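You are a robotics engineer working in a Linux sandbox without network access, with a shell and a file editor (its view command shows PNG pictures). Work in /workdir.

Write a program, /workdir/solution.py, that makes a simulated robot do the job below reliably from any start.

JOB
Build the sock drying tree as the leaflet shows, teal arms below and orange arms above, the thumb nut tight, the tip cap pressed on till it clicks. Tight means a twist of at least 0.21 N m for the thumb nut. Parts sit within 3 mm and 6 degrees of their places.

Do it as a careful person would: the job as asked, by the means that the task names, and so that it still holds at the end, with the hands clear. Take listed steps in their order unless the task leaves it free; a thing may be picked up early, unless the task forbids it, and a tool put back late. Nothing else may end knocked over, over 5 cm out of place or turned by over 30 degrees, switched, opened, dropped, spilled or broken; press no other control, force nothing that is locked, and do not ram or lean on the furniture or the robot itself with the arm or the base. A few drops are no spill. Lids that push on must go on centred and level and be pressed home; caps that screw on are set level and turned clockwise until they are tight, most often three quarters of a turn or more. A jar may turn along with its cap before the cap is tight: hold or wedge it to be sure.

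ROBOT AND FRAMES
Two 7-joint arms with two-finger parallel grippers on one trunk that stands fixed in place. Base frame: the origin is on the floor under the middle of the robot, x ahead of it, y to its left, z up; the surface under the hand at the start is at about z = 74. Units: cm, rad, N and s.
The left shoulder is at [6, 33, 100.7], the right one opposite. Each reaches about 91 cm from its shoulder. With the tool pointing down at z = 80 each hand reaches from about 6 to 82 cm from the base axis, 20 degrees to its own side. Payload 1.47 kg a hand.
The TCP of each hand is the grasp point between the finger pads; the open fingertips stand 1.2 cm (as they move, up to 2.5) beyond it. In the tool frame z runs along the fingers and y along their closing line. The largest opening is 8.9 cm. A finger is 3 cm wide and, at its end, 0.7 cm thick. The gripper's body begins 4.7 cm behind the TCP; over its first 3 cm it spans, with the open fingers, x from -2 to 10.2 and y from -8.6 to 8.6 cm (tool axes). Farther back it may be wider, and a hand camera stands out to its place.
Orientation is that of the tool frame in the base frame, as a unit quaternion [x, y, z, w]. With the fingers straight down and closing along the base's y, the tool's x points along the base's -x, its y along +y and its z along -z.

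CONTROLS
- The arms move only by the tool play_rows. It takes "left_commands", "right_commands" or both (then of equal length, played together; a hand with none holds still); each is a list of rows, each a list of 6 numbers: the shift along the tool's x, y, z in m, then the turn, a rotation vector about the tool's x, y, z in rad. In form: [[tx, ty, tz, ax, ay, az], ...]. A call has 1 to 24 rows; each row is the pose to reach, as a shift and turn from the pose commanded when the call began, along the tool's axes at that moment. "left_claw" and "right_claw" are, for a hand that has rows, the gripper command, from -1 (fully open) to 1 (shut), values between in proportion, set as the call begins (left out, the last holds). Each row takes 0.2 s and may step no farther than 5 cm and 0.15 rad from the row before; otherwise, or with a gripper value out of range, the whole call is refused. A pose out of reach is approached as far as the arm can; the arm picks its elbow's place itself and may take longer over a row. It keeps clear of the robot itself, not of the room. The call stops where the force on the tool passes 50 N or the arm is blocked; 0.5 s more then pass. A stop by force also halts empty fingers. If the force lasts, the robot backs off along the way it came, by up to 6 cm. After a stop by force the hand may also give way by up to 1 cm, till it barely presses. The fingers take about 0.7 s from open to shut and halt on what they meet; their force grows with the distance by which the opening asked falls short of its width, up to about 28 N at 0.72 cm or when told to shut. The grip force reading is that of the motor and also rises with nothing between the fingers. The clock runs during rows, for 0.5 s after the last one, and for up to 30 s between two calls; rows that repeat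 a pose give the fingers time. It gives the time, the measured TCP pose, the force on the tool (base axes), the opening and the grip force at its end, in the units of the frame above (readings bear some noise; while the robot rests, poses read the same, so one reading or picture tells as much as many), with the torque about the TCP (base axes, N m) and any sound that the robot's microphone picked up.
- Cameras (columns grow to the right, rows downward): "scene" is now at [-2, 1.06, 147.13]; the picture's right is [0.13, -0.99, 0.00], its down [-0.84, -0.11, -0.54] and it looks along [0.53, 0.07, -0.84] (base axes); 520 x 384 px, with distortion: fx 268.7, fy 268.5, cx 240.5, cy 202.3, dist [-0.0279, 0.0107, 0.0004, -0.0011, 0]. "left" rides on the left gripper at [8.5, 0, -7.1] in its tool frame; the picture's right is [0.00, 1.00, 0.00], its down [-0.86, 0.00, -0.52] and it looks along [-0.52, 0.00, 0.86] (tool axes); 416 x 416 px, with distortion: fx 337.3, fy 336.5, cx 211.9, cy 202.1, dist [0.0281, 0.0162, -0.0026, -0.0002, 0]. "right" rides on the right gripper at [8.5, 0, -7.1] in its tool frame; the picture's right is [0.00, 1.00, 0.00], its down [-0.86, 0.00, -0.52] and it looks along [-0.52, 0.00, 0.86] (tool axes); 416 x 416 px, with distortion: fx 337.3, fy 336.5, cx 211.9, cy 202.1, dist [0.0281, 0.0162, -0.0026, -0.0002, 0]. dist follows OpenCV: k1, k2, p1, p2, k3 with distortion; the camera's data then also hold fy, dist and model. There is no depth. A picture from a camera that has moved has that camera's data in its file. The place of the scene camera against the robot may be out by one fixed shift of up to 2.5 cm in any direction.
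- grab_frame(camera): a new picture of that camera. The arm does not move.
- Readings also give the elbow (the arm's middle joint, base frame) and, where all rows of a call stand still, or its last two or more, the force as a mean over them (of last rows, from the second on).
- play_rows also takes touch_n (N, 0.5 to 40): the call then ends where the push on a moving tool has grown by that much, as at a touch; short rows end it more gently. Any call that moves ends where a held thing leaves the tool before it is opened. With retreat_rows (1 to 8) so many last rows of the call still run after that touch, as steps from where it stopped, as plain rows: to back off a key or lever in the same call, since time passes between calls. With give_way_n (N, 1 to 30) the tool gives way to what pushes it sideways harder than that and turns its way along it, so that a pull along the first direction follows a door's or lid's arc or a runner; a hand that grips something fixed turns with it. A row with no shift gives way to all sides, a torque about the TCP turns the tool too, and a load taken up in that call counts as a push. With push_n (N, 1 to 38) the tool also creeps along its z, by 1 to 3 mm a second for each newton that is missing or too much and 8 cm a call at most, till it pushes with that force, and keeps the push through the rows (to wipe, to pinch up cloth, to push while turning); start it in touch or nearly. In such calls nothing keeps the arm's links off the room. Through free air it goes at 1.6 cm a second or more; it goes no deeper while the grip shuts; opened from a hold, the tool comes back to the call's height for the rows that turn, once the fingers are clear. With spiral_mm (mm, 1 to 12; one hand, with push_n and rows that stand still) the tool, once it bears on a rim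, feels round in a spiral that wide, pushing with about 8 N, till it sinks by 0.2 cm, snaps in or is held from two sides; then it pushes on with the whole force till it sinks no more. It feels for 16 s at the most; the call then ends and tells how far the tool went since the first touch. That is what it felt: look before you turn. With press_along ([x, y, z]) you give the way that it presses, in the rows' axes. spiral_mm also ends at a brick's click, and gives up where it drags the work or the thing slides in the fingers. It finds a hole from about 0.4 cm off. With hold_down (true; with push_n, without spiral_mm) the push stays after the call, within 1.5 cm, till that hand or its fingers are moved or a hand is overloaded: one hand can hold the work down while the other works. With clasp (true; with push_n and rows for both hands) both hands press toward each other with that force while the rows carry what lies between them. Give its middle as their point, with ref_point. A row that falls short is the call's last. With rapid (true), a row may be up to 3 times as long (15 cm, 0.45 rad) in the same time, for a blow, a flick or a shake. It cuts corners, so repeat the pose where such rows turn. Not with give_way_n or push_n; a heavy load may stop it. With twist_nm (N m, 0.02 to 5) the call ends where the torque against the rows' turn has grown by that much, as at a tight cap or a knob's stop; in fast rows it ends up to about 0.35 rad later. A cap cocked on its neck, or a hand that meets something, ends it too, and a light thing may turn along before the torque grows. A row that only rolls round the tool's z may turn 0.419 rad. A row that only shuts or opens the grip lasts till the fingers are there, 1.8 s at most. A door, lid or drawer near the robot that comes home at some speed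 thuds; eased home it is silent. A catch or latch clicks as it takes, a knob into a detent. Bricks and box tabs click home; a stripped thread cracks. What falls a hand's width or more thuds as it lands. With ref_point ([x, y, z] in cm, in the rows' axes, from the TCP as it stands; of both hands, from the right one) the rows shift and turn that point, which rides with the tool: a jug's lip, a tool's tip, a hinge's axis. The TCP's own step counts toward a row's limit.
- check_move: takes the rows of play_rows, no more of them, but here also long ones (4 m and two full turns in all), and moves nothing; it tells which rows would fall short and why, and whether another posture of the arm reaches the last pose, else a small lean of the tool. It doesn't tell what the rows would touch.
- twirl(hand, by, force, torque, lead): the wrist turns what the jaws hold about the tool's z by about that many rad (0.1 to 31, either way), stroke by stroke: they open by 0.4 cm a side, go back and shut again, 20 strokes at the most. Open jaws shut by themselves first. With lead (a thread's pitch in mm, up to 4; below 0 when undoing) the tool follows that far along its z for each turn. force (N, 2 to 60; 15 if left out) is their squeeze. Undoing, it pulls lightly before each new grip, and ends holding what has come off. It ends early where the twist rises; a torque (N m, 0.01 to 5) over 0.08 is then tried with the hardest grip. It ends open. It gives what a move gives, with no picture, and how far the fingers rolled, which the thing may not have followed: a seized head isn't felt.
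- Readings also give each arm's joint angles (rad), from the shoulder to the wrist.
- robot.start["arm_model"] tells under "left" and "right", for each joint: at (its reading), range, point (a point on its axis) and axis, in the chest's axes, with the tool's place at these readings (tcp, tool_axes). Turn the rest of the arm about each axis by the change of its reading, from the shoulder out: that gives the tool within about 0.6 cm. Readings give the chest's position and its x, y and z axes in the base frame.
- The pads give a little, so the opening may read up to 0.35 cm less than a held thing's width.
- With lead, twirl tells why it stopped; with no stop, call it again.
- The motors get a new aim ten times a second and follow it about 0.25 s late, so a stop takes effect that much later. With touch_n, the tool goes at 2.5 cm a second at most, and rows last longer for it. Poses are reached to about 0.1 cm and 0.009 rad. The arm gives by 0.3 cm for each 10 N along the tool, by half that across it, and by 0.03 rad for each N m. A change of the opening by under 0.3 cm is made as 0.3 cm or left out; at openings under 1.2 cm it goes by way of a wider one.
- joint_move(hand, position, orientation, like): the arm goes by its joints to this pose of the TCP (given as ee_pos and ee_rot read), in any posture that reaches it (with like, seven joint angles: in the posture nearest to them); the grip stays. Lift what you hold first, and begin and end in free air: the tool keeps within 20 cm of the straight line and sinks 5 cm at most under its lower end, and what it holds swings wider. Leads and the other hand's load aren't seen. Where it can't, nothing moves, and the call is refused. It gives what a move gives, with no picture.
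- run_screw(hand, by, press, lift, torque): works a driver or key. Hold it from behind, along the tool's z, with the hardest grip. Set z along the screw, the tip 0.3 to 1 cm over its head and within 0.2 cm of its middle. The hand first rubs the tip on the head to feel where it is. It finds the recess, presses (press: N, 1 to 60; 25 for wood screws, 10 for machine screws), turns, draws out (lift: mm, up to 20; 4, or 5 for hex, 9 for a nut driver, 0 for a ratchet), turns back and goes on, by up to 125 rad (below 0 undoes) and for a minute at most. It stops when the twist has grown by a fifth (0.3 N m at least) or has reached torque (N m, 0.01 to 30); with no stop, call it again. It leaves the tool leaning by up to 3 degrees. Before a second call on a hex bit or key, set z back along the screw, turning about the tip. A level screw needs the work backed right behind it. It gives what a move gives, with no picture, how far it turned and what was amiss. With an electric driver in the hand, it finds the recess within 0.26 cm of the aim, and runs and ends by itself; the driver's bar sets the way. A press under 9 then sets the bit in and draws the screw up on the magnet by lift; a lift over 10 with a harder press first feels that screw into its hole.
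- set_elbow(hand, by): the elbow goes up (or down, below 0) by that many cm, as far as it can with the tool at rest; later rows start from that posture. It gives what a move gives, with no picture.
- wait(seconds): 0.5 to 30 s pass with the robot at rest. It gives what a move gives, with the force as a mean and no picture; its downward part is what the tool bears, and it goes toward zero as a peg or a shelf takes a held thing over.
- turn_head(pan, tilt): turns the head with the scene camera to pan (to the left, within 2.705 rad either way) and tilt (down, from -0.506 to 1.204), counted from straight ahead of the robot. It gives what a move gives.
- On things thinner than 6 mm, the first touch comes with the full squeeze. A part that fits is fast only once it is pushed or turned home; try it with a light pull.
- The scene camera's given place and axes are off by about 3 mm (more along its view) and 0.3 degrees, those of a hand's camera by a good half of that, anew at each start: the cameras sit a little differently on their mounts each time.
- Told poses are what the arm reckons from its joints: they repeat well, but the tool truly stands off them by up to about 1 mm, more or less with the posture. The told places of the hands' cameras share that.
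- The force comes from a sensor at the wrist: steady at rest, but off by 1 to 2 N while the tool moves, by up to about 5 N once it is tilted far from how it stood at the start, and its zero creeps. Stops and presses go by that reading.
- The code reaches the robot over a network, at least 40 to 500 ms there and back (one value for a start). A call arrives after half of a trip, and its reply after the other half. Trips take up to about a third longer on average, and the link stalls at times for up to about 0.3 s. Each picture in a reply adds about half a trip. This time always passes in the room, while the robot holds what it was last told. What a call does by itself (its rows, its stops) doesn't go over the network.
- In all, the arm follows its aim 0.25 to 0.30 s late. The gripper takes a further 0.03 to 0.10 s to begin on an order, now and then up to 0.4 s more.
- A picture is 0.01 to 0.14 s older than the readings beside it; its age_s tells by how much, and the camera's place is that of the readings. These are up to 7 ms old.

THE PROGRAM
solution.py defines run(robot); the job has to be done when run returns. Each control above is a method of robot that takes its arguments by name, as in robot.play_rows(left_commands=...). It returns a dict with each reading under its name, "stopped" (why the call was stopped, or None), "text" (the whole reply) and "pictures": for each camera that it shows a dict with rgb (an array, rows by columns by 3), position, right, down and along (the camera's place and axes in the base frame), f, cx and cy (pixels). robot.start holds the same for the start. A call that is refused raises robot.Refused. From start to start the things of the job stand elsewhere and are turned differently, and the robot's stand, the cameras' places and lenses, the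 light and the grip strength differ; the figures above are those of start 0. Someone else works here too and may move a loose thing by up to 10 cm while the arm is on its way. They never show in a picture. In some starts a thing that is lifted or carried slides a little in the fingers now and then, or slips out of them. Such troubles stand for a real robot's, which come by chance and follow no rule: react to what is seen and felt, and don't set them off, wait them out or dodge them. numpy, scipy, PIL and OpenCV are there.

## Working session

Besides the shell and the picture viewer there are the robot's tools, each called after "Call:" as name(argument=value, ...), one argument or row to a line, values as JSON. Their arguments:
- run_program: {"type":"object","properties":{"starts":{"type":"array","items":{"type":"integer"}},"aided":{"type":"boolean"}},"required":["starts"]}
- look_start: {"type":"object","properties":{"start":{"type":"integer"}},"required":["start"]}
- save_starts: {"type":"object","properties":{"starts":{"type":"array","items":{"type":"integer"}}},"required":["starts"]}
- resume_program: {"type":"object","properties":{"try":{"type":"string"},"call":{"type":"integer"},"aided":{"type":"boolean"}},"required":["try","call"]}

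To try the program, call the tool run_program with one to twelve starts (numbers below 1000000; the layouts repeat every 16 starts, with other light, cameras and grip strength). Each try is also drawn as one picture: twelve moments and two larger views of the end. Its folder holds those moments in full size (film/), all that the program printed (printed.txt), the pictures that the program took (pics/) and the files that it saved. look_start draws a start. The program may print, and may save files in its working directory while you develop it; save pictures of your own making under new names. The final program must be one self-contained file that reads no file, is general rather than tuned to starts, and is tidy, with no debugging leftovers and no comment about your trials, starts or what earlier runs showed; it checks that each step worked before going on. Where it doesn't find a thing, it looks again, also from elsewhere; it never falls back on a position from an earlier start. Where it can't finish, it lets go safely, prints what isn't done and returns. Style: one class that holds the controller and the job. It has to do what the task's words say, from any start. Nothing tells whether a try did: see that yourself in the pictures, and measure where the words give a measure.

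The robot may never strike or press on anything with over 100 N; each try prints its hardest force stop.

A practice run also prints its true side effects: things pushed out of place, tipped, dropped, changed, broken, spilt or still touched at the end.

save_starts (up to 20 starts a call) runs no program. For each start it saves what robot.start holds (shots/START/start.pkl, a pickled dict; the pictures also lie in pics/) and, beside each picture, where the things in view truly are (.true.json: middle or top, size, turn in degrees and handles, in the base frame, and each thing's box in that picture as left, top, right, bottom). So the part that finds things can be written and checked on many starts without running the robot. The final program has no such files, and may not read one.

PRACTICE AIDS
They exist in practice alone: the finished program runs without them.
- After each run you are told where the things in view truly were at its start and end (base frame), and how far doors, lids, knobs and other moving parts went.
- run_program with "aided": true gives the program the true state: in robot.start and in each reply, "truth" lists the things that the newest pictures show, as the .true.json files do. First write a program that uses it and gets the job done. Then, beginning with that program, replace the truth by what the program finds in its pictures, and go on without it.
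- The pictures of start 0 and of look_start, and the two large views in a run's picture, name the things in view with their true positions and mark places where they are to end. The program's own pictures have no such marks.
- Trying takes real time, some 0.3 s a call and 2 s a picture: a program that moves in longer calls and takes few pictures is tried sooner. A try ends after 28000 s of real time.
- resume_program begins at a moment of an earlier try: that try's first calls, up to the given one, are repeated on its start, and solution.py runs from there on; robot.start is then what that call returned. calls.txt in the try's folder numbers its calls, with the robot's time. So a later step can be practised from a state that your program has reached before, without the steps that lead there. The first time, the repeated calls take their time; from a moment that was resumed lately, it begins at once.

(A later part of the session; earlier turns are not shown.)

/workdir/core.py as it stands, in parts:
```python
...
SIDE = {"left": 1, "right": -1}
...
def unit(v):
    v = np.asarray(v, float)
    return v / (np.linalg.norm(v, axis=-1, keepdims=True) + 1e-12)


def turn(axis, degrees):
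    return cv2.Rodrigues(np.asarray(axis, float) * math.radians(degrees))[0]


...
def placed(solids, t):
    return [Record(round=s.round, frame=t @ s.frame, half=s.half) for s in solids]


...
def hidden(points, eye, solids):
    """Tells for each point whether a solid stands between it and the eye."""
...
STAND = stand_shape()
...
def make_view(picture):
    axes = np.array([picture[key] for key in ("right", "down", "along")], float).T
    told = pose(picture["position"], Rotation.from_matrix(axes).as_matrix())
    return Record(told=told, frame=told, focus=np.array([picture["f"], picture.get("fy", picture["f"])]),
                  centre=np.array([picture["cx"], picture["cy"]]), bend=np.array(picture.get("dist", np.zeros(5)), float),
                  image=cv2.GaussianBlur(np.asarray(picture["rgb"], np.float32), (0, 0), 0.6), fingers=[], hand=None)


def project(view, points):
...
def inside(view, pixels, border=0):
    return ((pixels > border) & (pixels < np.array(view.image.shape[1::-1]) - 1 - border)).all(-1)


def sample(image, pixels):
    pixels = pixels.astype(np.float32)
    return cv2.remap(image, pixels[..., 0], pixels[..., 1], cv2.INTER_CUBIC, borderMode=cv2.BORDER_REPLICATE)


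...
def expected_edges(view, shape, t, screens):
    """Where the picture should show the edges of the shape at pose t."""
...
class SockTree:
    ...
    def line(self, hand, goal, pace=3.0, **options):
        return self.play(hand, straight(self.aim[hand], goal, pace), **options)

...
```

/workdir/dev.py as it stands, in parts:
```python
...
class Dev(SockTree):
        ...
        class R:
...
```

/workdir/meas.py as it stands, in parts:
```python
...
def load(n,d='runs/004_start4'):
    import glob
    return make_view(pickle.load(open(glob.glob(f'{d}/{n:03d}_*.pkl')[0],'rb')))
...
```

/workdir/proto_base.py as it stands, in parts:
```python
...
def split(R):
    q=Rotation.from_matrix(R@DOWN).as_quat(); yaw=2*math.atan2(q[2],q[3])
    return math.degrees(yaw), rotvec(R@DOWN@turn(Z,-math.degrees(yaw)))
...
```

Call:
run_program(
  starts=[24,25,26,27,28,29,30,31],
  aided=true,
)

```text
start 24: the program ran to its end; ended at 105 s after 51 calls; force stops 0; side effects: none; picture: runs/010_start24/film.png
truly, at the start (base frame, cm): long spacer middle [56.0, 19.1, 77.7], turned 140.0 degrees; teal hub middle [49.3, 36.7, 76.0], turned -90.0 degrees; teal clip arm middle [55.8, 30.2, 75.7], turned -102.0 degrees; teal clip arm middle [31.8, 28.3, 77.5], turned 90.0 degrees; teal clip arm middle [37.5, 47.1, 74.5], turned -169.0 degrees; teal clip arm middle [53.6, 45.0, 75.7], turned -162.0 degrees; lock disc middle [49.3, 27.7, 76.3], turned -90.0 degrees; short spacer middle [57.1, -6.4, 75.4], turned 97.0 degrees; orange hub middle [56.2, -33.4, 75.5], turned 119.0 degrees; orange clip arm middle [27.1, -21.5, 77.5], turned 89.0 degrees; orange clip arm middle [31.8, -20.4, 77.5], turned -90.0 degrees; orange clip arm middle [38.7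, -33.3, 76.9], turned 157.0 degrees; orange clip arm middle [35.2, -21.8, 77.5], turned 77.0 degrees; lock disc middle [49.3, -21.3, 76.3], turned -90.0 degrees; thumb nut middle [30.3, 18.6, 75.9], turned -17.0 degrees; yellow tip cap middle [24.2, -11.8, 76.2], turned -123.0 degrees
truly, at the end (base frame, cm): long spacer middle [56.0, 19.1, 77.7], turned 140.0 degrees; teal hub middle [49.3, 36.7, 76.0], turned -90.0 degrees; teal clip arm middle [55.8, 30.2, 75.7], turned -102.0 degrees; teal clip arm middle [31.8, 28.3, 77.5], turned 90.0 degrees; teal clip arm middle [37.5, 47.1, 74.5], turned -169.0 degrees; teal clip arm middle [53.6, 45.0, 75.7], turned -162.0 degrees; lock disc middle [49.3, 27.7, 76.3], turned -90.0 degrees; short spacer middle [57.1, -6.4, 75.4], turned 97.0 degrees; orange hub middle [56.2, -33.4, 75.5], turned 119.0 degrees; orange clip arm middle [27.1, -21.5, 77.5], turned 89.0 degrees; orange clip arm middle [31.8, -20.4, 77.5], turned -90.0 degrees; orange clip arm middle [38.7, -33.3, 76.9], turned 157.0 degrees; orange clip arm middle [35.2, -21.8, 77.5], turned 77.0 degrees; lock disc middle [49.3, -21.3, 76.3], turned -90.0 degrees; thumb nut middle [30.3, 18.6, 75.9], turned -17.0 degrees; yellow tip cap middle [24.2, -11.8, 76.2], turned -123.0 degrees
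left [39.71  3.06 75.34] [-0.12  0.1   0.76] [ 0.05  0.14  0.44 -0.17  0.21  0.08] 0.87 2690
right [39.77  3.15 75.23] [-0.04  0.06 -0.79] [-0.21  0.16 -0.17  0.02 -0.03  0.08] 0.92 2657

start 25: the program ran to its end; ended at 91 s after 51 calls; force stops 0; side effects: none; picture: runs/010_start25/film.png
truly, at the start (base frame, cm): long spacer middle [67.3, -9.2, 77.7], turned 179.0 degrees; teal hub middle [59.5, 40.4, 76.0], turned -5.0 degrees; teal clip arm middle [37.8, 28.3, 77.5], turned 111.0 degrees; teal clip arm middle [47.6, 41.1, 76.9], turned 148.0 degrees; teal clip arm middle [65.4, 43.8, 75.7], turned 90.0 degrees; teal clip arm middle [50.8, 28.3, 77.5], turned 90.0 degrees; lock disc middle [59.3, 27.7, 76.3], turned -90.0 degrees; short spacer middle [62.9, 11.9, 77.7], turned -99.0 degrees; orange hub middle [61.4, -28.5, 76.0], turned 8.0 degrees; orange clip arm middle [37.3, -20.3, 77.5], turned -90.0 degrees; orange clip arm middle [41.8, -20.3, 77.5], turned -90.0 degrees; orange clip arm middle [48.6, -28.0, 76.9], turned 170.0 degrees; orange clip arm middle [60.9, -39.7, 75.7], turned 5.0 degrees; lock disc middle [59.3, -21.3, 76.3], turned -90.0 degrees; thumb nut middle [35.6, -1.1, 75.9], turned 120.0 degrees; yellow tip cap middle [40.7, -11.1, 76.2], turned -76.0 degrees
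truly, at the end (base frame, cm): long spacer middle [67.3, -9.2, 77.7], turned 179.0 degrees; teal hub middle [59.5, 40.4, 76.0], turned -5.0 degrees; teal clip arm middle [37.8, 28.3, 77.5], turned 111.0 degrees; teal clip arm middle [47.6, 41.1, 76.9], turned 148.0 degrees; teal clip arm middle [65.4, 43.8, 75.7], turned 90.0 degrees; teal clip arm middle [50.8, 28.3, 77.5], turned 90.0 degrees; lock disc middle [59.3, 27.7, 76.3], turned -90.0 degrees; short spacer middle [62.9, 11.9, 77.7], turned -99.0 degrees; orange hub middle [61.4, -28.5, 76.0], turned 8.0 degrees; orange clip arm middle [37.3, -20.3, 77.5], turned -90.0 degrees; orange clip arm middle [41.8, -20.3, 77.5], turned -90.0 degrees; orange clip arm middle [48.6, -28.0, 76.9], turned 170.0 degrees; orange clip arm middle [60.9, -39.7, 75.7], turned 5.0 degrees; lock disc middle [59.3, -21.3, 76.3], turned -90.0 degrees; thumb nut middle [35.6, -1.1, 75.9], turned 120.0 degrees; yellow tip cap middle [40.7, -11.1, 76.2], turned -76.0 degrees
left [49.77  3.27 75.34] [ 0.04  0.16 -0.08] [-0.01  0.01  0.09 -0.06  0.19 -0.  ] 0.89 2631
right [49.7   3.32 75.32] [0.11 0.16 0.05] [-0.06  0.18  0.42 -0.24 -0.06 -0.03] 0.89 2658

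start 26: the program ran to its end; ended at 105 s after 52 calls; force stops 0; side effects: none; picture: runs/010_start26/film.png
truly, at the start (base frame, cm): long spacer middle [55.4, 20.9, 77.7], turned 79.0 degrees; teal hub middle [38.8, 41.3, 76.0], turned 80.0 degrees; teal clip arm middle [27.3, 28.3, 77.5], turned 90.0 degrees; teal clip arm middle [31.8, 28.3, 77.5], turned 90.0 degrees; teal clip arm middle [52.2, 39.3, 76.9], turned 99.0 degrees; teal clip arm middle [40.8, 28.3, 77.5], turned 90.0 degrees; lock disc middle [49.3, 27.7, 76.3], turned -90.0 degrees; short spacer middle [57.0, -2.0, 75.4], turned 88.0 degrees; orange hub middle [45.0, -37.5, 75.6], turned 171.0 degrees; orange clip arm middle [36.5, -19.8, 77.5], turned -96.0 degrees; orange clip arm middle [56.5, -28.8, 75.7], turned -106.0 degrees; orange clip arm middle [36.0, -35.3, 76.8], turned -130.0 degrees; orange clip arm middle [27.3, -21.2, 77.5], turned 93.0 degrees; lock disc middle [49.3, -21.3, 76.3], turned -90.0 degrees; thumb nut middle [23.0, 0.0, 75.4], turned 146.0 degrees; yellow tip cap middle [28.4, 10.5, 76.2], turned -122.0 degrees
truly, at the end (base frame, cm): long spacer middle [55.4, 20.9, 77.7], turned 79.0 degrees; teal hub middle [38.8, 41.3, 76.0], turned 80.0 degrees; teal clip arm middle [27.3, 28.3, 77.5], turned 90.0 degrees; teal clip arm middle [31.8, 28.3, 77.5], turned 90.0 degrees; teal clip arm middle [52.2, 39.3, 76.9], turned 99.0 degrees; teal clip arm middle [40.8, 28.3, 77.5], turned 90.0 degrees; lock disc middle [49.3, 27.7, 76.3], turned -90.0 degrees; short spacer middle [57.0, -2.0, 75.4], turned 88.0 degrees; orange hub middle [45.0, -37.5, 75.6], turned 171.0 degrees; orange clip arm middle [36.5, -19.8, 77.5], turned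 -96.0 degrees; orange clip arm middle [56.5, -28.8, 75.7], turned -106.0 degrees; orange clip arm middle [36.0, -35.3, 76.8], turned -130.0 degrees; orange clip arm middle [27.3, -21.2, 77.5], turned 93.0 degrees; lock disc middle [49.3, -21.3, 76.3], turned -90.0 degrees; thumb nut middle [23.0, 0.0, 75.4], turned 146.0 degrees; yellow tip cap middle [28.4, 10.5, 76.2], turned -122.0 degrees
left [39.58  3.32 75.2 ] [ 0.26  0.23 -0.88] [-0.04  0.05 -0.18 -0.1   0.01 -0.09] 0.9 2664
right [39.71  3.26 75.26] [0.11 0.13 0.56] [ 0.15  0.18 -0.01  0.09  0.22 -0.09] 0.87 2666

start 27: the program ran to its end; ended at 107 s after 49 calls; force stops 0; side effects: none; picture: runs/010_start27/film.png
truly, at the start (base frame, cm): long spacer middle [62.2, 20.0, 78.9], turned -2.0 degrees; teal hub middle [64.7, 44.2, 75.7], turned 24.0 degrees; teal clip arm middle [37.3, 33.3, 77.5], turned 90.0 degrees; teal clip arm middle [59.1, 51.1, 75.7], turned -10.0 degrees; teal clip arm middle [43.1, 46.1, 76.9], turned -161.0 degrees; teal clip arm middle [50.8, 33.3, 77.5], turned 90.0 degrees; lock disc middle [59.3, 32.7, 76.3], turned -90.0 degrees; short spacer middle [67.1, -5.3, 75.4], turned -90.0 degrees; orange hub middle [64.2, -26.4, 75.9], turned 12.0 degrees; orange clip arm middle [57.1, -33.2, 75.7], turned 164.0 degrees; orange clip arm middle [41.8, -15.4, 77.5], turned -90.0 degrees; orange clip arm middle [46.3, -15.4, 77.5], turned -90.0 degrees; orange clip arm middle [45.5, -23.4, 76.9], turned 14.0 degrees; lock disc middle [59.3, -16.3, 76.3], turned -90.0 degrees; thumb nut middle [37.5, -5.8, 75.9], turned 1.0 degrees; yellow tip cap middle [35.3, 9.6, 76.2], turned 80.0 degrees
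truly, at the end (base frame, cm): long spacer middle [62.2, 20.0, 78.9], turned -2.0 degrees; teal hub middle [64.7, 44.2, 75.7], turned 24.0 degrees; teal clip arm middle [37.3, 33.3, 77.5], turned 90.0 degrees; teal clip arm middle [59.1, 51.1, 75.7], turned -10.0 degrees; teal clip arm middle [43.1, 46.1, 76.9], turned -161.0 degrees; teal clip arm middle [50.8, 33.3, 77.5], turned 90.0 degrees; lock disc middle [59.3, 32.7, 76.3], turned -90.0 degrees; short spacer middle [67.1, -5.3, 75.4], turned -90.0 degrees; orange hub middle [64.2, -26.4, 75.9], turned 12.0 degrees; orange clip arm middle [57.1, -33.2, 75.7], turned 164.0 degrees; orange clip arm middle [41.8, -15.4, 77.5], turned -90.0 degrees; orange clip arm middle [46.3, -15.4, 77.5], turned -90.0 degrees; orange clip arm middle [45.5, -23.4, 76.9], turned 14.0 degrees; lock disc middle [59.3, -16.3, 76.3], turned -90.0 degrees; thumb nut middle [37.5, -5.8, 75.9], turned 1.0 degrees; yellow tip cap middle [35.3, 9.6, 76.2], turned 80.0 degrees
left [49.83  8.21 75.27] [0.04 0.   0.07] [-0.01  0.04 -0.09 -0.11  0.03 -0.08] 0.94 2633
right [49.82  8.24 75.28] [0.1  0.   1.04] [-0.04  0.05 -0.29  0.09  0.04 -0.1 ] 0.93 2235

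start 28: the program ran to its end; ended at 92 s after 51 calls; force stops 0; side effects: none; picture: runs/010_start28/film.png
truly, at the start (base frame, cm): long spacer middle [60.7, 22.3, 77.7], turned -52.0 degrees; teal hub middle [60.6, 47.3, 75.5], turned 26.0 degrees; teal clip arm middle [31.3, 38.3, 77.5], turned -87.0 degrees; teal clip arm middle [36.8, 33.3, 77.5], turned 90.0 degrees; teal clip arm middle [41.3, 33.3, 77.5], turned 90.0 degrees; teal clip arm middle [46.0, 43.4, 76.9], turned -164.0 degrees; lock disc middle [54.3, 32.7, 76.3], turned -90.0 degrees; short spacer middle [57.5, -5.9, 77.7], turned 103.0 degrees; orange hub middle [44.9, -28.2, 76.0], turned -130.0 degrees; orange clip arm middle [36.6, -28.4, 76.9], turned 107.0 degrees; orange clip arm middle [31.7, -22.7, 77.3], turned -90.0 degrees; orange clip arm middle [48.0, -18.4, 75.7], turned -90.0 degrees; orange clip arm middle [62.0, -25.5, 75.7], turned -41.0 degrees; lock disc middle [54.3, -16.3, 76.3], turned -90.0 degrees; thumb nut middle [47.5, -7.0, 75.9], turned -60.0 degrees; yellow tip cap middle [39.6, -5.3, 76.2], turned 161.0 degrees
truly, at the end (base frame, cm): long spacer middle [60.7, 22.3, 77.7], turned -52.0 degrees; teal hub middle [60.6, 47.3, 75.5], turned 26.0 degrees; teal clip arm middle [31.3, 38.3, 77.5], turned -87.0 degrees; teal clip arm middle [36.8, 33.3, 77.5], turned 90.0 degrees; teal clip arm middle [41.3, 33.3, 77.5], turned 90.0 degrees; teal clip arm middle [46.0, 43.4, 76.9], turned -164.0 degrees; lock disc middle [54.3, 32.7, 76.3], turned -90.0 degrees; short spacer middle [57.5, -5.9, 77.7], turned 103.0 degrees; orange hub middle [44.9, -28.2, 76.0], turned -130.0 degrees; orange clip arm middle [36.6, -28.4, 76.9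], turned 107.0 degrees; orange clip arm middle [31.7, -22.7, 77.3], turned -90.0 degrees; orange clip arm middle [48.0, -18.4, 75.7], turned -90.0 degrees; orange clip arm middle [62.0, -25.5, 75.7], turned -41.0 degrees; lock disc middle [54.3, -16.3, 76.3], turned -90.0 degrees; thumb nut middle [47.5, -7.0, 75.9], turned -60.0 degrees; yellow tip cap middle [39.6, -5.3, 76.2], turned 161.0 degrees
left [44.79  8.26 75.26] [ 0.12  0.05 -0.35] [-0.04 -0.01  0.13  0.07  0.05  0.1 ] 0.94 2631
right [44.85  8.37 75.23] [ 0.27 -0.05  0.08] [ 0.01 -0.01  0.05 -0.22 -0.1   0.33] 0.88 2666

start 29: the program ran to its end; ended at 112 s after 53 calls; force stops 0; side effects: none; picture: runs/010_start29/film.png
truly, at the start (base frame, cm): long spacer middle [57.6, 4.6, 75.4], turned 91.0 degrees; teal hub middle [51.2, 33.0, 75.7], turned 129.0 degrees; teal clip arm middle [27.3, 18.3, 77.5], turned 90.0 degrees; teal clip arm middle [31.8, 18.3, 77.5], turned 90.0 degrees; teal clip arm middle [38.0, 27.9, 77.3], turned 89.0 degrees; teal clip arm middle [40.8, 18.3, 77.5], turned 90.0 degrees; lock disc middle [49.3, 17.7, 76.3], turned -90.0 degrees; short spacer middle [57.8, -4.0, 75.4], turned -94.0 degrees; orange hub middle [56.7, -42.3, 75.4], turned 100.0 degrees; orange clip arm middle [45.4, -48.7, 75.7], turned -133.0 degrees; orange clip arm middle [26.9, -30.3, 77.5], turned -68.0 degrees; orange clip arm middle [31.5, -38.2, 76.9], turned -176.0 degrees; orange clip arm middle [40.3, -35.1, 77.5], turned 102.0 degrees; lock disc middle [49.3, -31.3, 76.3], turned -90.0 degrees; thumb nut middle [39.6, -19.2, 75.9], turned 64.0 degrees; yellow tip cap middle [44.7, -22.6, 76.2], turned -179.0 degrees
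truly, at the end (base frame, cm): long spacer middle [57.6, 4.6, 75.4], turned 91.0 degrees; teal hub middle [51.2, 33.0, 75.7], turned 129.0 degrees; teal clip arm middle [27.3, 18.3, 77.5], turned 90.0 degrees; teal clip arm middle [31.8, 18.3, 77.5], turned 90.0 degrees; teal clip arm middle [38.0, 27.9, 77.3], turned 89.0 degrees; teal clip arm middle [40.8, 18.3, 77.5], turned 90.0 degrees; lock disc middle [49.3, 17.7, 76.3], turned -90.0 degrees; short spacer middle [57.8, -4.0, 75.4], turned -94.0 degrees; orange hub middle [56.7, -42.3, 75.4], turned 100.0 degrees; orange clip arm middle [45.4, -48.7, 75.7], turned -133.0 degrees; orange clip arm middle [26.9, -30.3, 77.5], turned -68.0 degrees; orange clip arm middle [31.5, -38.2, 76.9], turned -176.0 degrees; orange clip arm middle [40.3, -35.1, 77.5], turned 102.0 degrees; lock disc middle [49.3, -31.3, 76.3], turned -90.0 degrees; thumb nut middle [39.6, -19.2, 75.9], turned 64.0 degrees; yellow tip cap middle [44.7, -22.6, 76.2], turned -179.0 degrees
left [39.81 -6.73 75.34] [ 0.07 -0.02 -0.85] [ 0.22 -0.14 -0.01 -0.03  0.08  0.03] 0.91 2521
right [39.81 -6.79 75.21] [0.08 0.03 0.91] [-0.09  0.22 -0.01 -0.06  0.06 -0.08] 0.94 2655

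start 30: the program ran to its end; ended at 87 s after 50 calls; force stops 0; side effects: none; picture: runs/010_start30/film.png
truly, at the start (base frame, cm): long spacer middle [60.7, 11.2, 77.7], turned 154.0 degrees; teal hub middle [46.8, 49.4, 75.5], turned 173.0 degrees; teal clip arm middle [32.3, 33.3, 77.5], turned 90.0 degrees; teal clip arm middle [36.8, 33.3, 77.5], turned 90.0 degrees; teal clip arm middle [44.4, 37.1, 77.3], turned 133.0 degrees; teal clip arm middle [59.5, 49.7, 75.7], turned 97.0 degrees; lock disc middle [54.3, 32.7, 76.3], turned -90.0 degrees; short spacer middle [61.2, 3.5, 76.5], turned -137.0 degrees; orange hub middle [58.3, -30.1, 76.0], turned 70.0 degrees; orange clip arm middle [46.2, -31.6, 75.7], turned -13.0 degrees; orange clip arm middle [36.8, -15.3, 77.5], turned -90.0 degrees; orange clip arm middle [61.9, -13.5, 75.7], turned -94.0 degrees; orange clip arm middle [45.1, -16.6, 77.5], turned 80.0 degrees; lock disc middle [54.3, -16.3, 76.3], turned -90.0 degrees; thumb nut middle [35.6, 22.7, 75.9], turned 8.0 degrees; yellow tip cap middle [39.0, -3.5, 76.2], turned 37.0 degrees
truly, at the end (base frame, cm): long spacer middle [60.7, 11.2, 77.7], turned 154.0 degrees; teal hub middle [46.8, 49.4, 75.5], turned 173.0 degrees; teal clip arm middle [32.3, 33.3, 77.5], turned 90.0 degrees; teal clip arm middle [36.8, 33.3, 77.5], turned 90.0 degrees; teal clip arm middle [44.4, 37.1, 77.3], turned 133.0 degrees; teal clip arm middle [59.5, 49.7, 75.7], turned 97.0 degrees; lock disc middle [54.3, 32.7, 76.3], turned -90.0 degrees; short spacer middle [61.2, 3.5, 76.5], turned -137.0 degrees; orange hub middle [58.3, -30.1, 76.0], turned 70.0 degrees; orange clip arm middle [46.2, -31.6, 75.7], turned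 -13.0 degrees; orange clip arm middle [36.8, -15.3, 77.5], turned -90.0 degrees; orange clip arm middle [61.9, -13.5, 75.7], turned -94.0 degrees; orange clip arm middle [45.1, -16.6, 77.5], turned 80.0 degrees; lock disc middle [54.3, -16.3, 76.3], turned -90.0 degrees; thumb nut middle [35.6, 22.7, 75.9], turned 8.0 degrees; yellow tip cap middle [39.0, -3.5, 76.2], turned 37.0 degrees
left [44.7   8.36 75.34] [ 0.15  0.14 -0.48] [ 0.05  0.07  0.02 -0.12  0.11  0.01] 0.91 2510
right [44.75  8.37 75.15] [ 0.13  0.05 -0.35] [ 0.13  0.05 -0.13 -0.08 -0.    0.02] 0.82 2668

start 31: the program ran to its end; ended at 106 s after 52 calls; force stops 0; side effects: none; picture: runs/010_start31/film.png
truly, at the start (base frame, cm): long spacer middle [59.3, 26.9, 77.7], turned 41.0 degrees; teal hub middle [53.2, 31.3, 76.0], turned 0.0 degrees; teal clip arm middle [27.3, 23.3, 77.5], turned 90.0 degrees; teal clip arm middle [31.1, 32.3, 76.9], turned 5.0 degrees; teal clip arm middle [36.3, 23.3, 77.5], turned 90.0 degrees; teal clip arm middle [40.8, 23.3, 77.5], turned 90.0 degrees; lock disc middle [49.3, 22.7, 76.3], turned -90.0 degrees; short spacer middle [51.1, 1.0, 77.7], turned -177.0 degrees; orange hub middle [57.5, -33.5, 74.8], turned -97.0 degrees; orange clip arm middle [27.3, -25.4, 77.5], turned -90.0 degrees; orange clip arm middle [40.2, -34.6, 76.9], turned -167.0 degrees; orange clip arm middle [47.1, -42.6, 75.7], turned -11.0 degrees; orange clip arm middle [40.8, -25.4, 77.5], turned -90.0 degrees; lock disc middle [49.3, -26.3, 76.3], turned -90.0 degrees; thumb nut middle [37.5, -16.6, 75.9], turned 23.0 degrees; yellow tip cap middle [24.9, 3.8, 76.2], turned -94.0 degrees
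truly, at the end (base frame, cm): long spacer middle [59.3, 26.9, 77.7], turned 41.0 degrees; teal hub middle [53.2, 31.3, 76.0], turned 0.0 degrees; teal clip arm middle [27.3, 23.3, 77.5], turned 90.0 degrees; teal clip arm middle [31.1, 32.3, 76.9], turned 5.0 degrees; teal clip arm middle [36.3, 23.3, 77.5], turned 90.0 degrees; teal clip arm middle [40.8, 23.3, 77.5], turned 90.0 degrees; lock disc middle [49.3, 22.7, 76.3], turned -90.0 degrees; short spacer middle [51.1, 1.0, 77.7], turned -177.0 degrees; orange hub middle [57.5, -33.5, 74.8], turned -97.0 degrees; orange clip arm middle [27.3, -25.4, 77.5], turned -90.0 degrees; orange clip arm middle [40.2, -34.6, 76.9], turned -167.0 degrees; orange clip arm middle [47.1, -42.6, 75.7], turned -11.0 degrees; orange clip arm middle [40.8, -25.4, 77.5], turned -90.0 degrees; lock disc middle [49.3, -26.3, 76.3], turned -90.0 degrees; thumb nut middle [37.5, -16.6, 75.9], turned 23.0 degrees; yellow tip cap middle [24.9, 3.8, 76.2], turned -94.0 degrees
left [39.68 -1.67 75.23] [0.11 0.17 0.12] [-0.08  0.22 -0.13 -0.1   0.04 -0.13] 0.87 2656
right [39.72 -1.78 75.26] [0.07 0.12 1.04] [-0.03  0.04  0.28 -0.15  0.02 -0.18] 0.87 2665
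```

```bash
cd /workdir && cat > data.py <<'E'
from core import *
import pickle,glob,json
np.set_printoptions(suppress=True,precision=2,linewidth=220)
def loadview(f):
    p=pickle.load(open(f,'rb')); v=make_view(p); v.frame=p['frame']; v.hand=p['hand']; v.fingers=p['fingers']; v.tool=p['tool']; v.truth=p['truth']; v.name=f; v.rgb=p['rgb']; v.saved=p
    return v
def survey(n):
    d=glob.glob(f'runs/*_start{n}')[0]; cal=pickle.load(open(d+'/cal.pk','rb'))
    vs=[loadview(f) for f in sorted(glob.glob(d+'/*.pkl'))]
    for v in vs:
        if v.hand: v.frame=v.told@cal['err'][v.hand]
    return vs,cal,json.load(open(f'shots/{n%16}/pics/000_scene.true.json'))['things']
def sheet(ims,f='v/a.png',W=1600):
    rows=[];cur=[];w=0
    for i in ims:
        if w+i.shape[1]>W and cur: rows.append(cur);cur=[];w=0
        cur.append(i);w+=i.shape[1]
    rows.append(cur); out=[]
    for r in rows:
        H=max(i.shape[0] for i in r); out.append(np.hstack([np.pad(i,((0,H-i.shape[0]),(0,0),(0,0))) for i in r]))
    W=max(a.shape[1] for a in out)
    cv2.imwrite(f,np.vstack([np.pad(a,((0,0),(0,W-a.shape[1]),(0,0))) for a in out]))
def overlay(view,items,sc=3,pad=15,crop=True,gamma=.75):
    px=[expected_edges(view,s,t,()).pixels for s,t in items]; allp=np.vstack(px) if px else np.zeros((0,2))
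    H,W=view.image.shape[:2]
    if crop and len(allp): lo=np.clip(allp.min(0)-pad,0,[W,H]).astype(int);hi=np.clip(allp.max(0)+pad,0,[W,H]).astype(int)
    else: lo=np.array([0,0]);hi=np.array([W,H])
    im=(255*(view.rgb[lo[1]:hi[1],lo[0]:hi[0],::-1]/255)**gamma).astype(np.uint8)
    im=cv2.resize(im,None,fx=sc,fy=sc,interpolation=cv2.INTER_CUBIC)
    for q in allp:
        c=(q-lo+0.5)*sc-0.5; cv2.circle(im,(int(c[0]*16),int(c[1]*16)),10,(0,0,255),-1,cv2.LINE_AA,4)
    return np.ascontiguousarray(im[::-1,::-1]) if view.hand else im
E
cat > t2.py <<'E'
from data import *
import matplotlib; matplotlib.use('Agg'); import matplotlib.pyplot as plt
fig,ax=plt.subplots(1,3,figsize=(18,7)); C={}
for n in range(16,32):
    vs,cal,th=survey(n); S=cal['stand'][:3,3]
    for hand in SIDE:
        V=[v for v in vs if v.hand==hand]; trays=[]
        def samp(v,P):
            P=np.array(P,float); px=project(v,P); ok=inside(v,px,3)&~hidden(P,v.frame[:3,3],v.fingers+placed(STAND.solids[1:],cal['stand']))
            return sample(v.image,px[ok][None])[0] if ok.any() else np.zeros((0,3))
        for v in V:
            c=samp(v,[S+turn(Z,a)@X*5+Z*1 for a in range(0,360,10)])
            if len(c)>15: trays.append(np.median(c,0))
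        trays=np.array(trays); w=np.median(trays,0)
        if n<20: print(n,hand,w,np.log(trays[:,0]/trays[:,2]).round(2),trays[:,1].round())
        for v in V:
            for t in th:
                if t['tilt']>12: continue
                k=t['name'].split()[0] if 'spacer' not in t['name'] else 'white'; c=np.array(t['centre']); R=turn(Z,t['yaw'])
                if 'arm' in t['name']:
                    if t['tilt']>1: continue
                    P=[c+R@[x,0,1.4] for x in(-3,0,3)]
                elif 'hub' in t['name']: P=[c+R@turn(Z,a+22)@[2.45,0,.8] for a in(0,90,180)]
                elif 'disc' in t['name']: P=[c+R@turn(Z,a)@[1.9,0,.3] for a in(0,120,240)]
                elif 'nut' in t['name']: P=[c+R@turn(Z,a)@[.95,0,.7] for a in(0,120,240)]
                elif 'cap' in t['name']: P=[c]
                else: P=[c+[0,0,0]+unit((v.frame[:3,3]-c)*[1,1,0])*1.3]
                C.setdefault(k,[]).append(samp(v,P)/w)
            C.setdefault('wood',[]).append(samp(v,[S+[x,y,0] for x,y in((-13,-10),(0,12),(-5,17),(6,-33),(6,35),(-8,25),(-10,-24),(12,-8),(-4,-24))])/w)
            C.setdefault('table',[]).append(samp(v,[S+[x,y,-1.2] for x,y in((-17.5,0),(18,38),(18,-38),(0,44),(0,-46),(-17.5,-20))])/w)
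col=dict(wood='saddlebrown',table='green',teal='c',orange='orange',white='m',lock='b',thumb='k',yellow='y')
for k in col:
    c=np.log(np.vstack(C[k]).clip(0.01)); a,b,l=c[:,0]-c[:,1],c[:,2]-c[:,1],c.mean(1)
    ax[0].scatter(a,b,s=3,c=col[k]); ax[1].scatter(a-b,l,s=3,c=col[k]); ax[2].scatter(a,l,s=3,c=col[k])
    print(k,np.percentile(a,[5,50,95]),np.percentile(b,[5,50,95]),np.percentile(l,[5,50,95]))
ax[0].set_xlim(-1.6,1.2);ax[0].set_ylim(-1.8,.5);ax[1].set_xlim(-1.6,2.5);ax[2].set_xlim(-1.6,1.2)
for a in ax: a.grid()
plt.tight_layout();plt.savefig('v/a.png',dpi=85)
E
python3 t2.py
```

```text
Traceback (most recent call last):
  File "/workdir/t2.py", line 2, in <module>
    import matplotlib; matplotlib.use('Agg'); import matplotlib.pyplot as plt
    ^^^^^^^^^^^^^^^^^
ModuleNotFoundError: No module named 'matplotlib'
```

```bash
cd /workdir && python3 - <<'E'
s=open('t2.py').read()
s=s.replace("import matplotlib; matplotlib.use('Agg'); import matplotlib.pyplot as plt\nfig,ax=plt.subplots(1,3,figsize=(18,7)); C={}","C={}")
s=s[:s.index("col=dict")]+'''
col=dict(wood=(20,70,130),table=(0,130,0),teal=(200,200,0),orange=(0,140,255),white=(255,0,255),lock=(255,0,0),thumb=(0,0,0),yellow=(0,220,220))
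ims=[np.full((560,760,3),255,np.uint8) for _ in range(2)]
for im in ims:
    for g in np.arange(-2,2.1,.5):
        cv2.line(im,(int(420+g*250),0),(int(420+g*250),600),(200,200,200)); cv2.line(im,(0,int(140-g*220)),(800,int(140-g*220)),(200,200,200))
        cv2.putText(im,str(g),(int(420+g*250),550),0,.4,(0,0,0)); cv2.putText(im,str(g),(0,int(140-g*220)),0,.4,(0,0,0))
for k in col:
    c=np.log(np.vstack(C[k]).clip(0.01)); a,b,l=c[:,0]-c[:,1],c[:,2]-c[:,1],c.max(1)
    for im,(u,v) in zip(ims,((a,b),(a,l))):
        for x,y in zip(u,v): cv2.circle(im,(int(420+x*250),int(140-y*220)),1,col[k],-1)
    print(k,np.percentile(a,[5,50,95]),np.percentile(b,[5,50,95]),np.percentile(l,[5,50,95]))
sheet(ims)
'''
open('t2.py','w').write(s)
E
python3 t2.py
```

```text
16 left [160.38 155.11 144.39] [0.09 0.09 0.11 0.11 0.11 0.1  0.09] [153. 124. 158. 155. 167. 164. 117.]
16 right [158.64 163.18 156.63] [0.01 0.02 0.01 0.01 0.01 0.02 0.01] [157. 175. 162. 172. 163. 162. 186.]
17 left [111.49 109.72 104.08] [0.06 0.06 0.07 0.07 0.07 0.07 0.07] [107. 105. 121. 110. 111. 123. 104.]
17 right [130.05 126.62 118.61] [0.09 0.1  0.09 0.08 0.09 0.09 0.08] [127. 132. 123. 132. 122. 113. 132.]
18 left [150.87 151.46 148.18] [0.02 0.02 0.02 0.01 0.01 0.01 0.03] [142. 151. 157. 157. 148. 153. 142.]
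18 right [158.06 155.14 149.94] [0.06 0.05 0.05 0.06 0.05 0.04] [155. 155. 158. 169. 146. 154.]
19 left [117.15 116.11 114.89] [0.03 0.02 0.02 0.03 0.02 0.02 0.01] [113. 126. 116. 127. 115. 130. 103.]
19 right [128.14 131.14 130.5 ] [-0.04 -0.03 -0.03 -0.04 -0.02 -0.02 -0.02] [119. 121. 132. 139. 126. 131. 132.]
wood [0.11 0.22 0.35] [-0.56 -0.36 -0.24] [-0.91 -0.29  0.01]
table [-0.74 -0.27  0.4 ] [-0.56 -0.16 -0.04] [-1.12 -0.62 -0.14]
teal [-1.1  -0.88 -0.46] [-0.04  0.01  0.03] [-0.68 -0.24  0.06]
orange [0.54 0.61 0.65] [-1.08 -0.92 -0.61] [-0.44 -0.06  0.12]
white [-0.01  0.03  0.08] [-0.12 -0.05  0.01] [-0.6  -0.16  0.18]
lock [-0.06 -0.03 -0.01] [0.01 0.06 0.08] [-0.88 -0.43 -0.12]
thumb [-0.06 -0.02  0.02] [-0.01  0.03  0.07] [-1.85 -1.33 -0.73]
yellow [0.2  0.23 0.26] [-1.27 -1.1  -0.93] [-0.44 -0.07  0.14]
```

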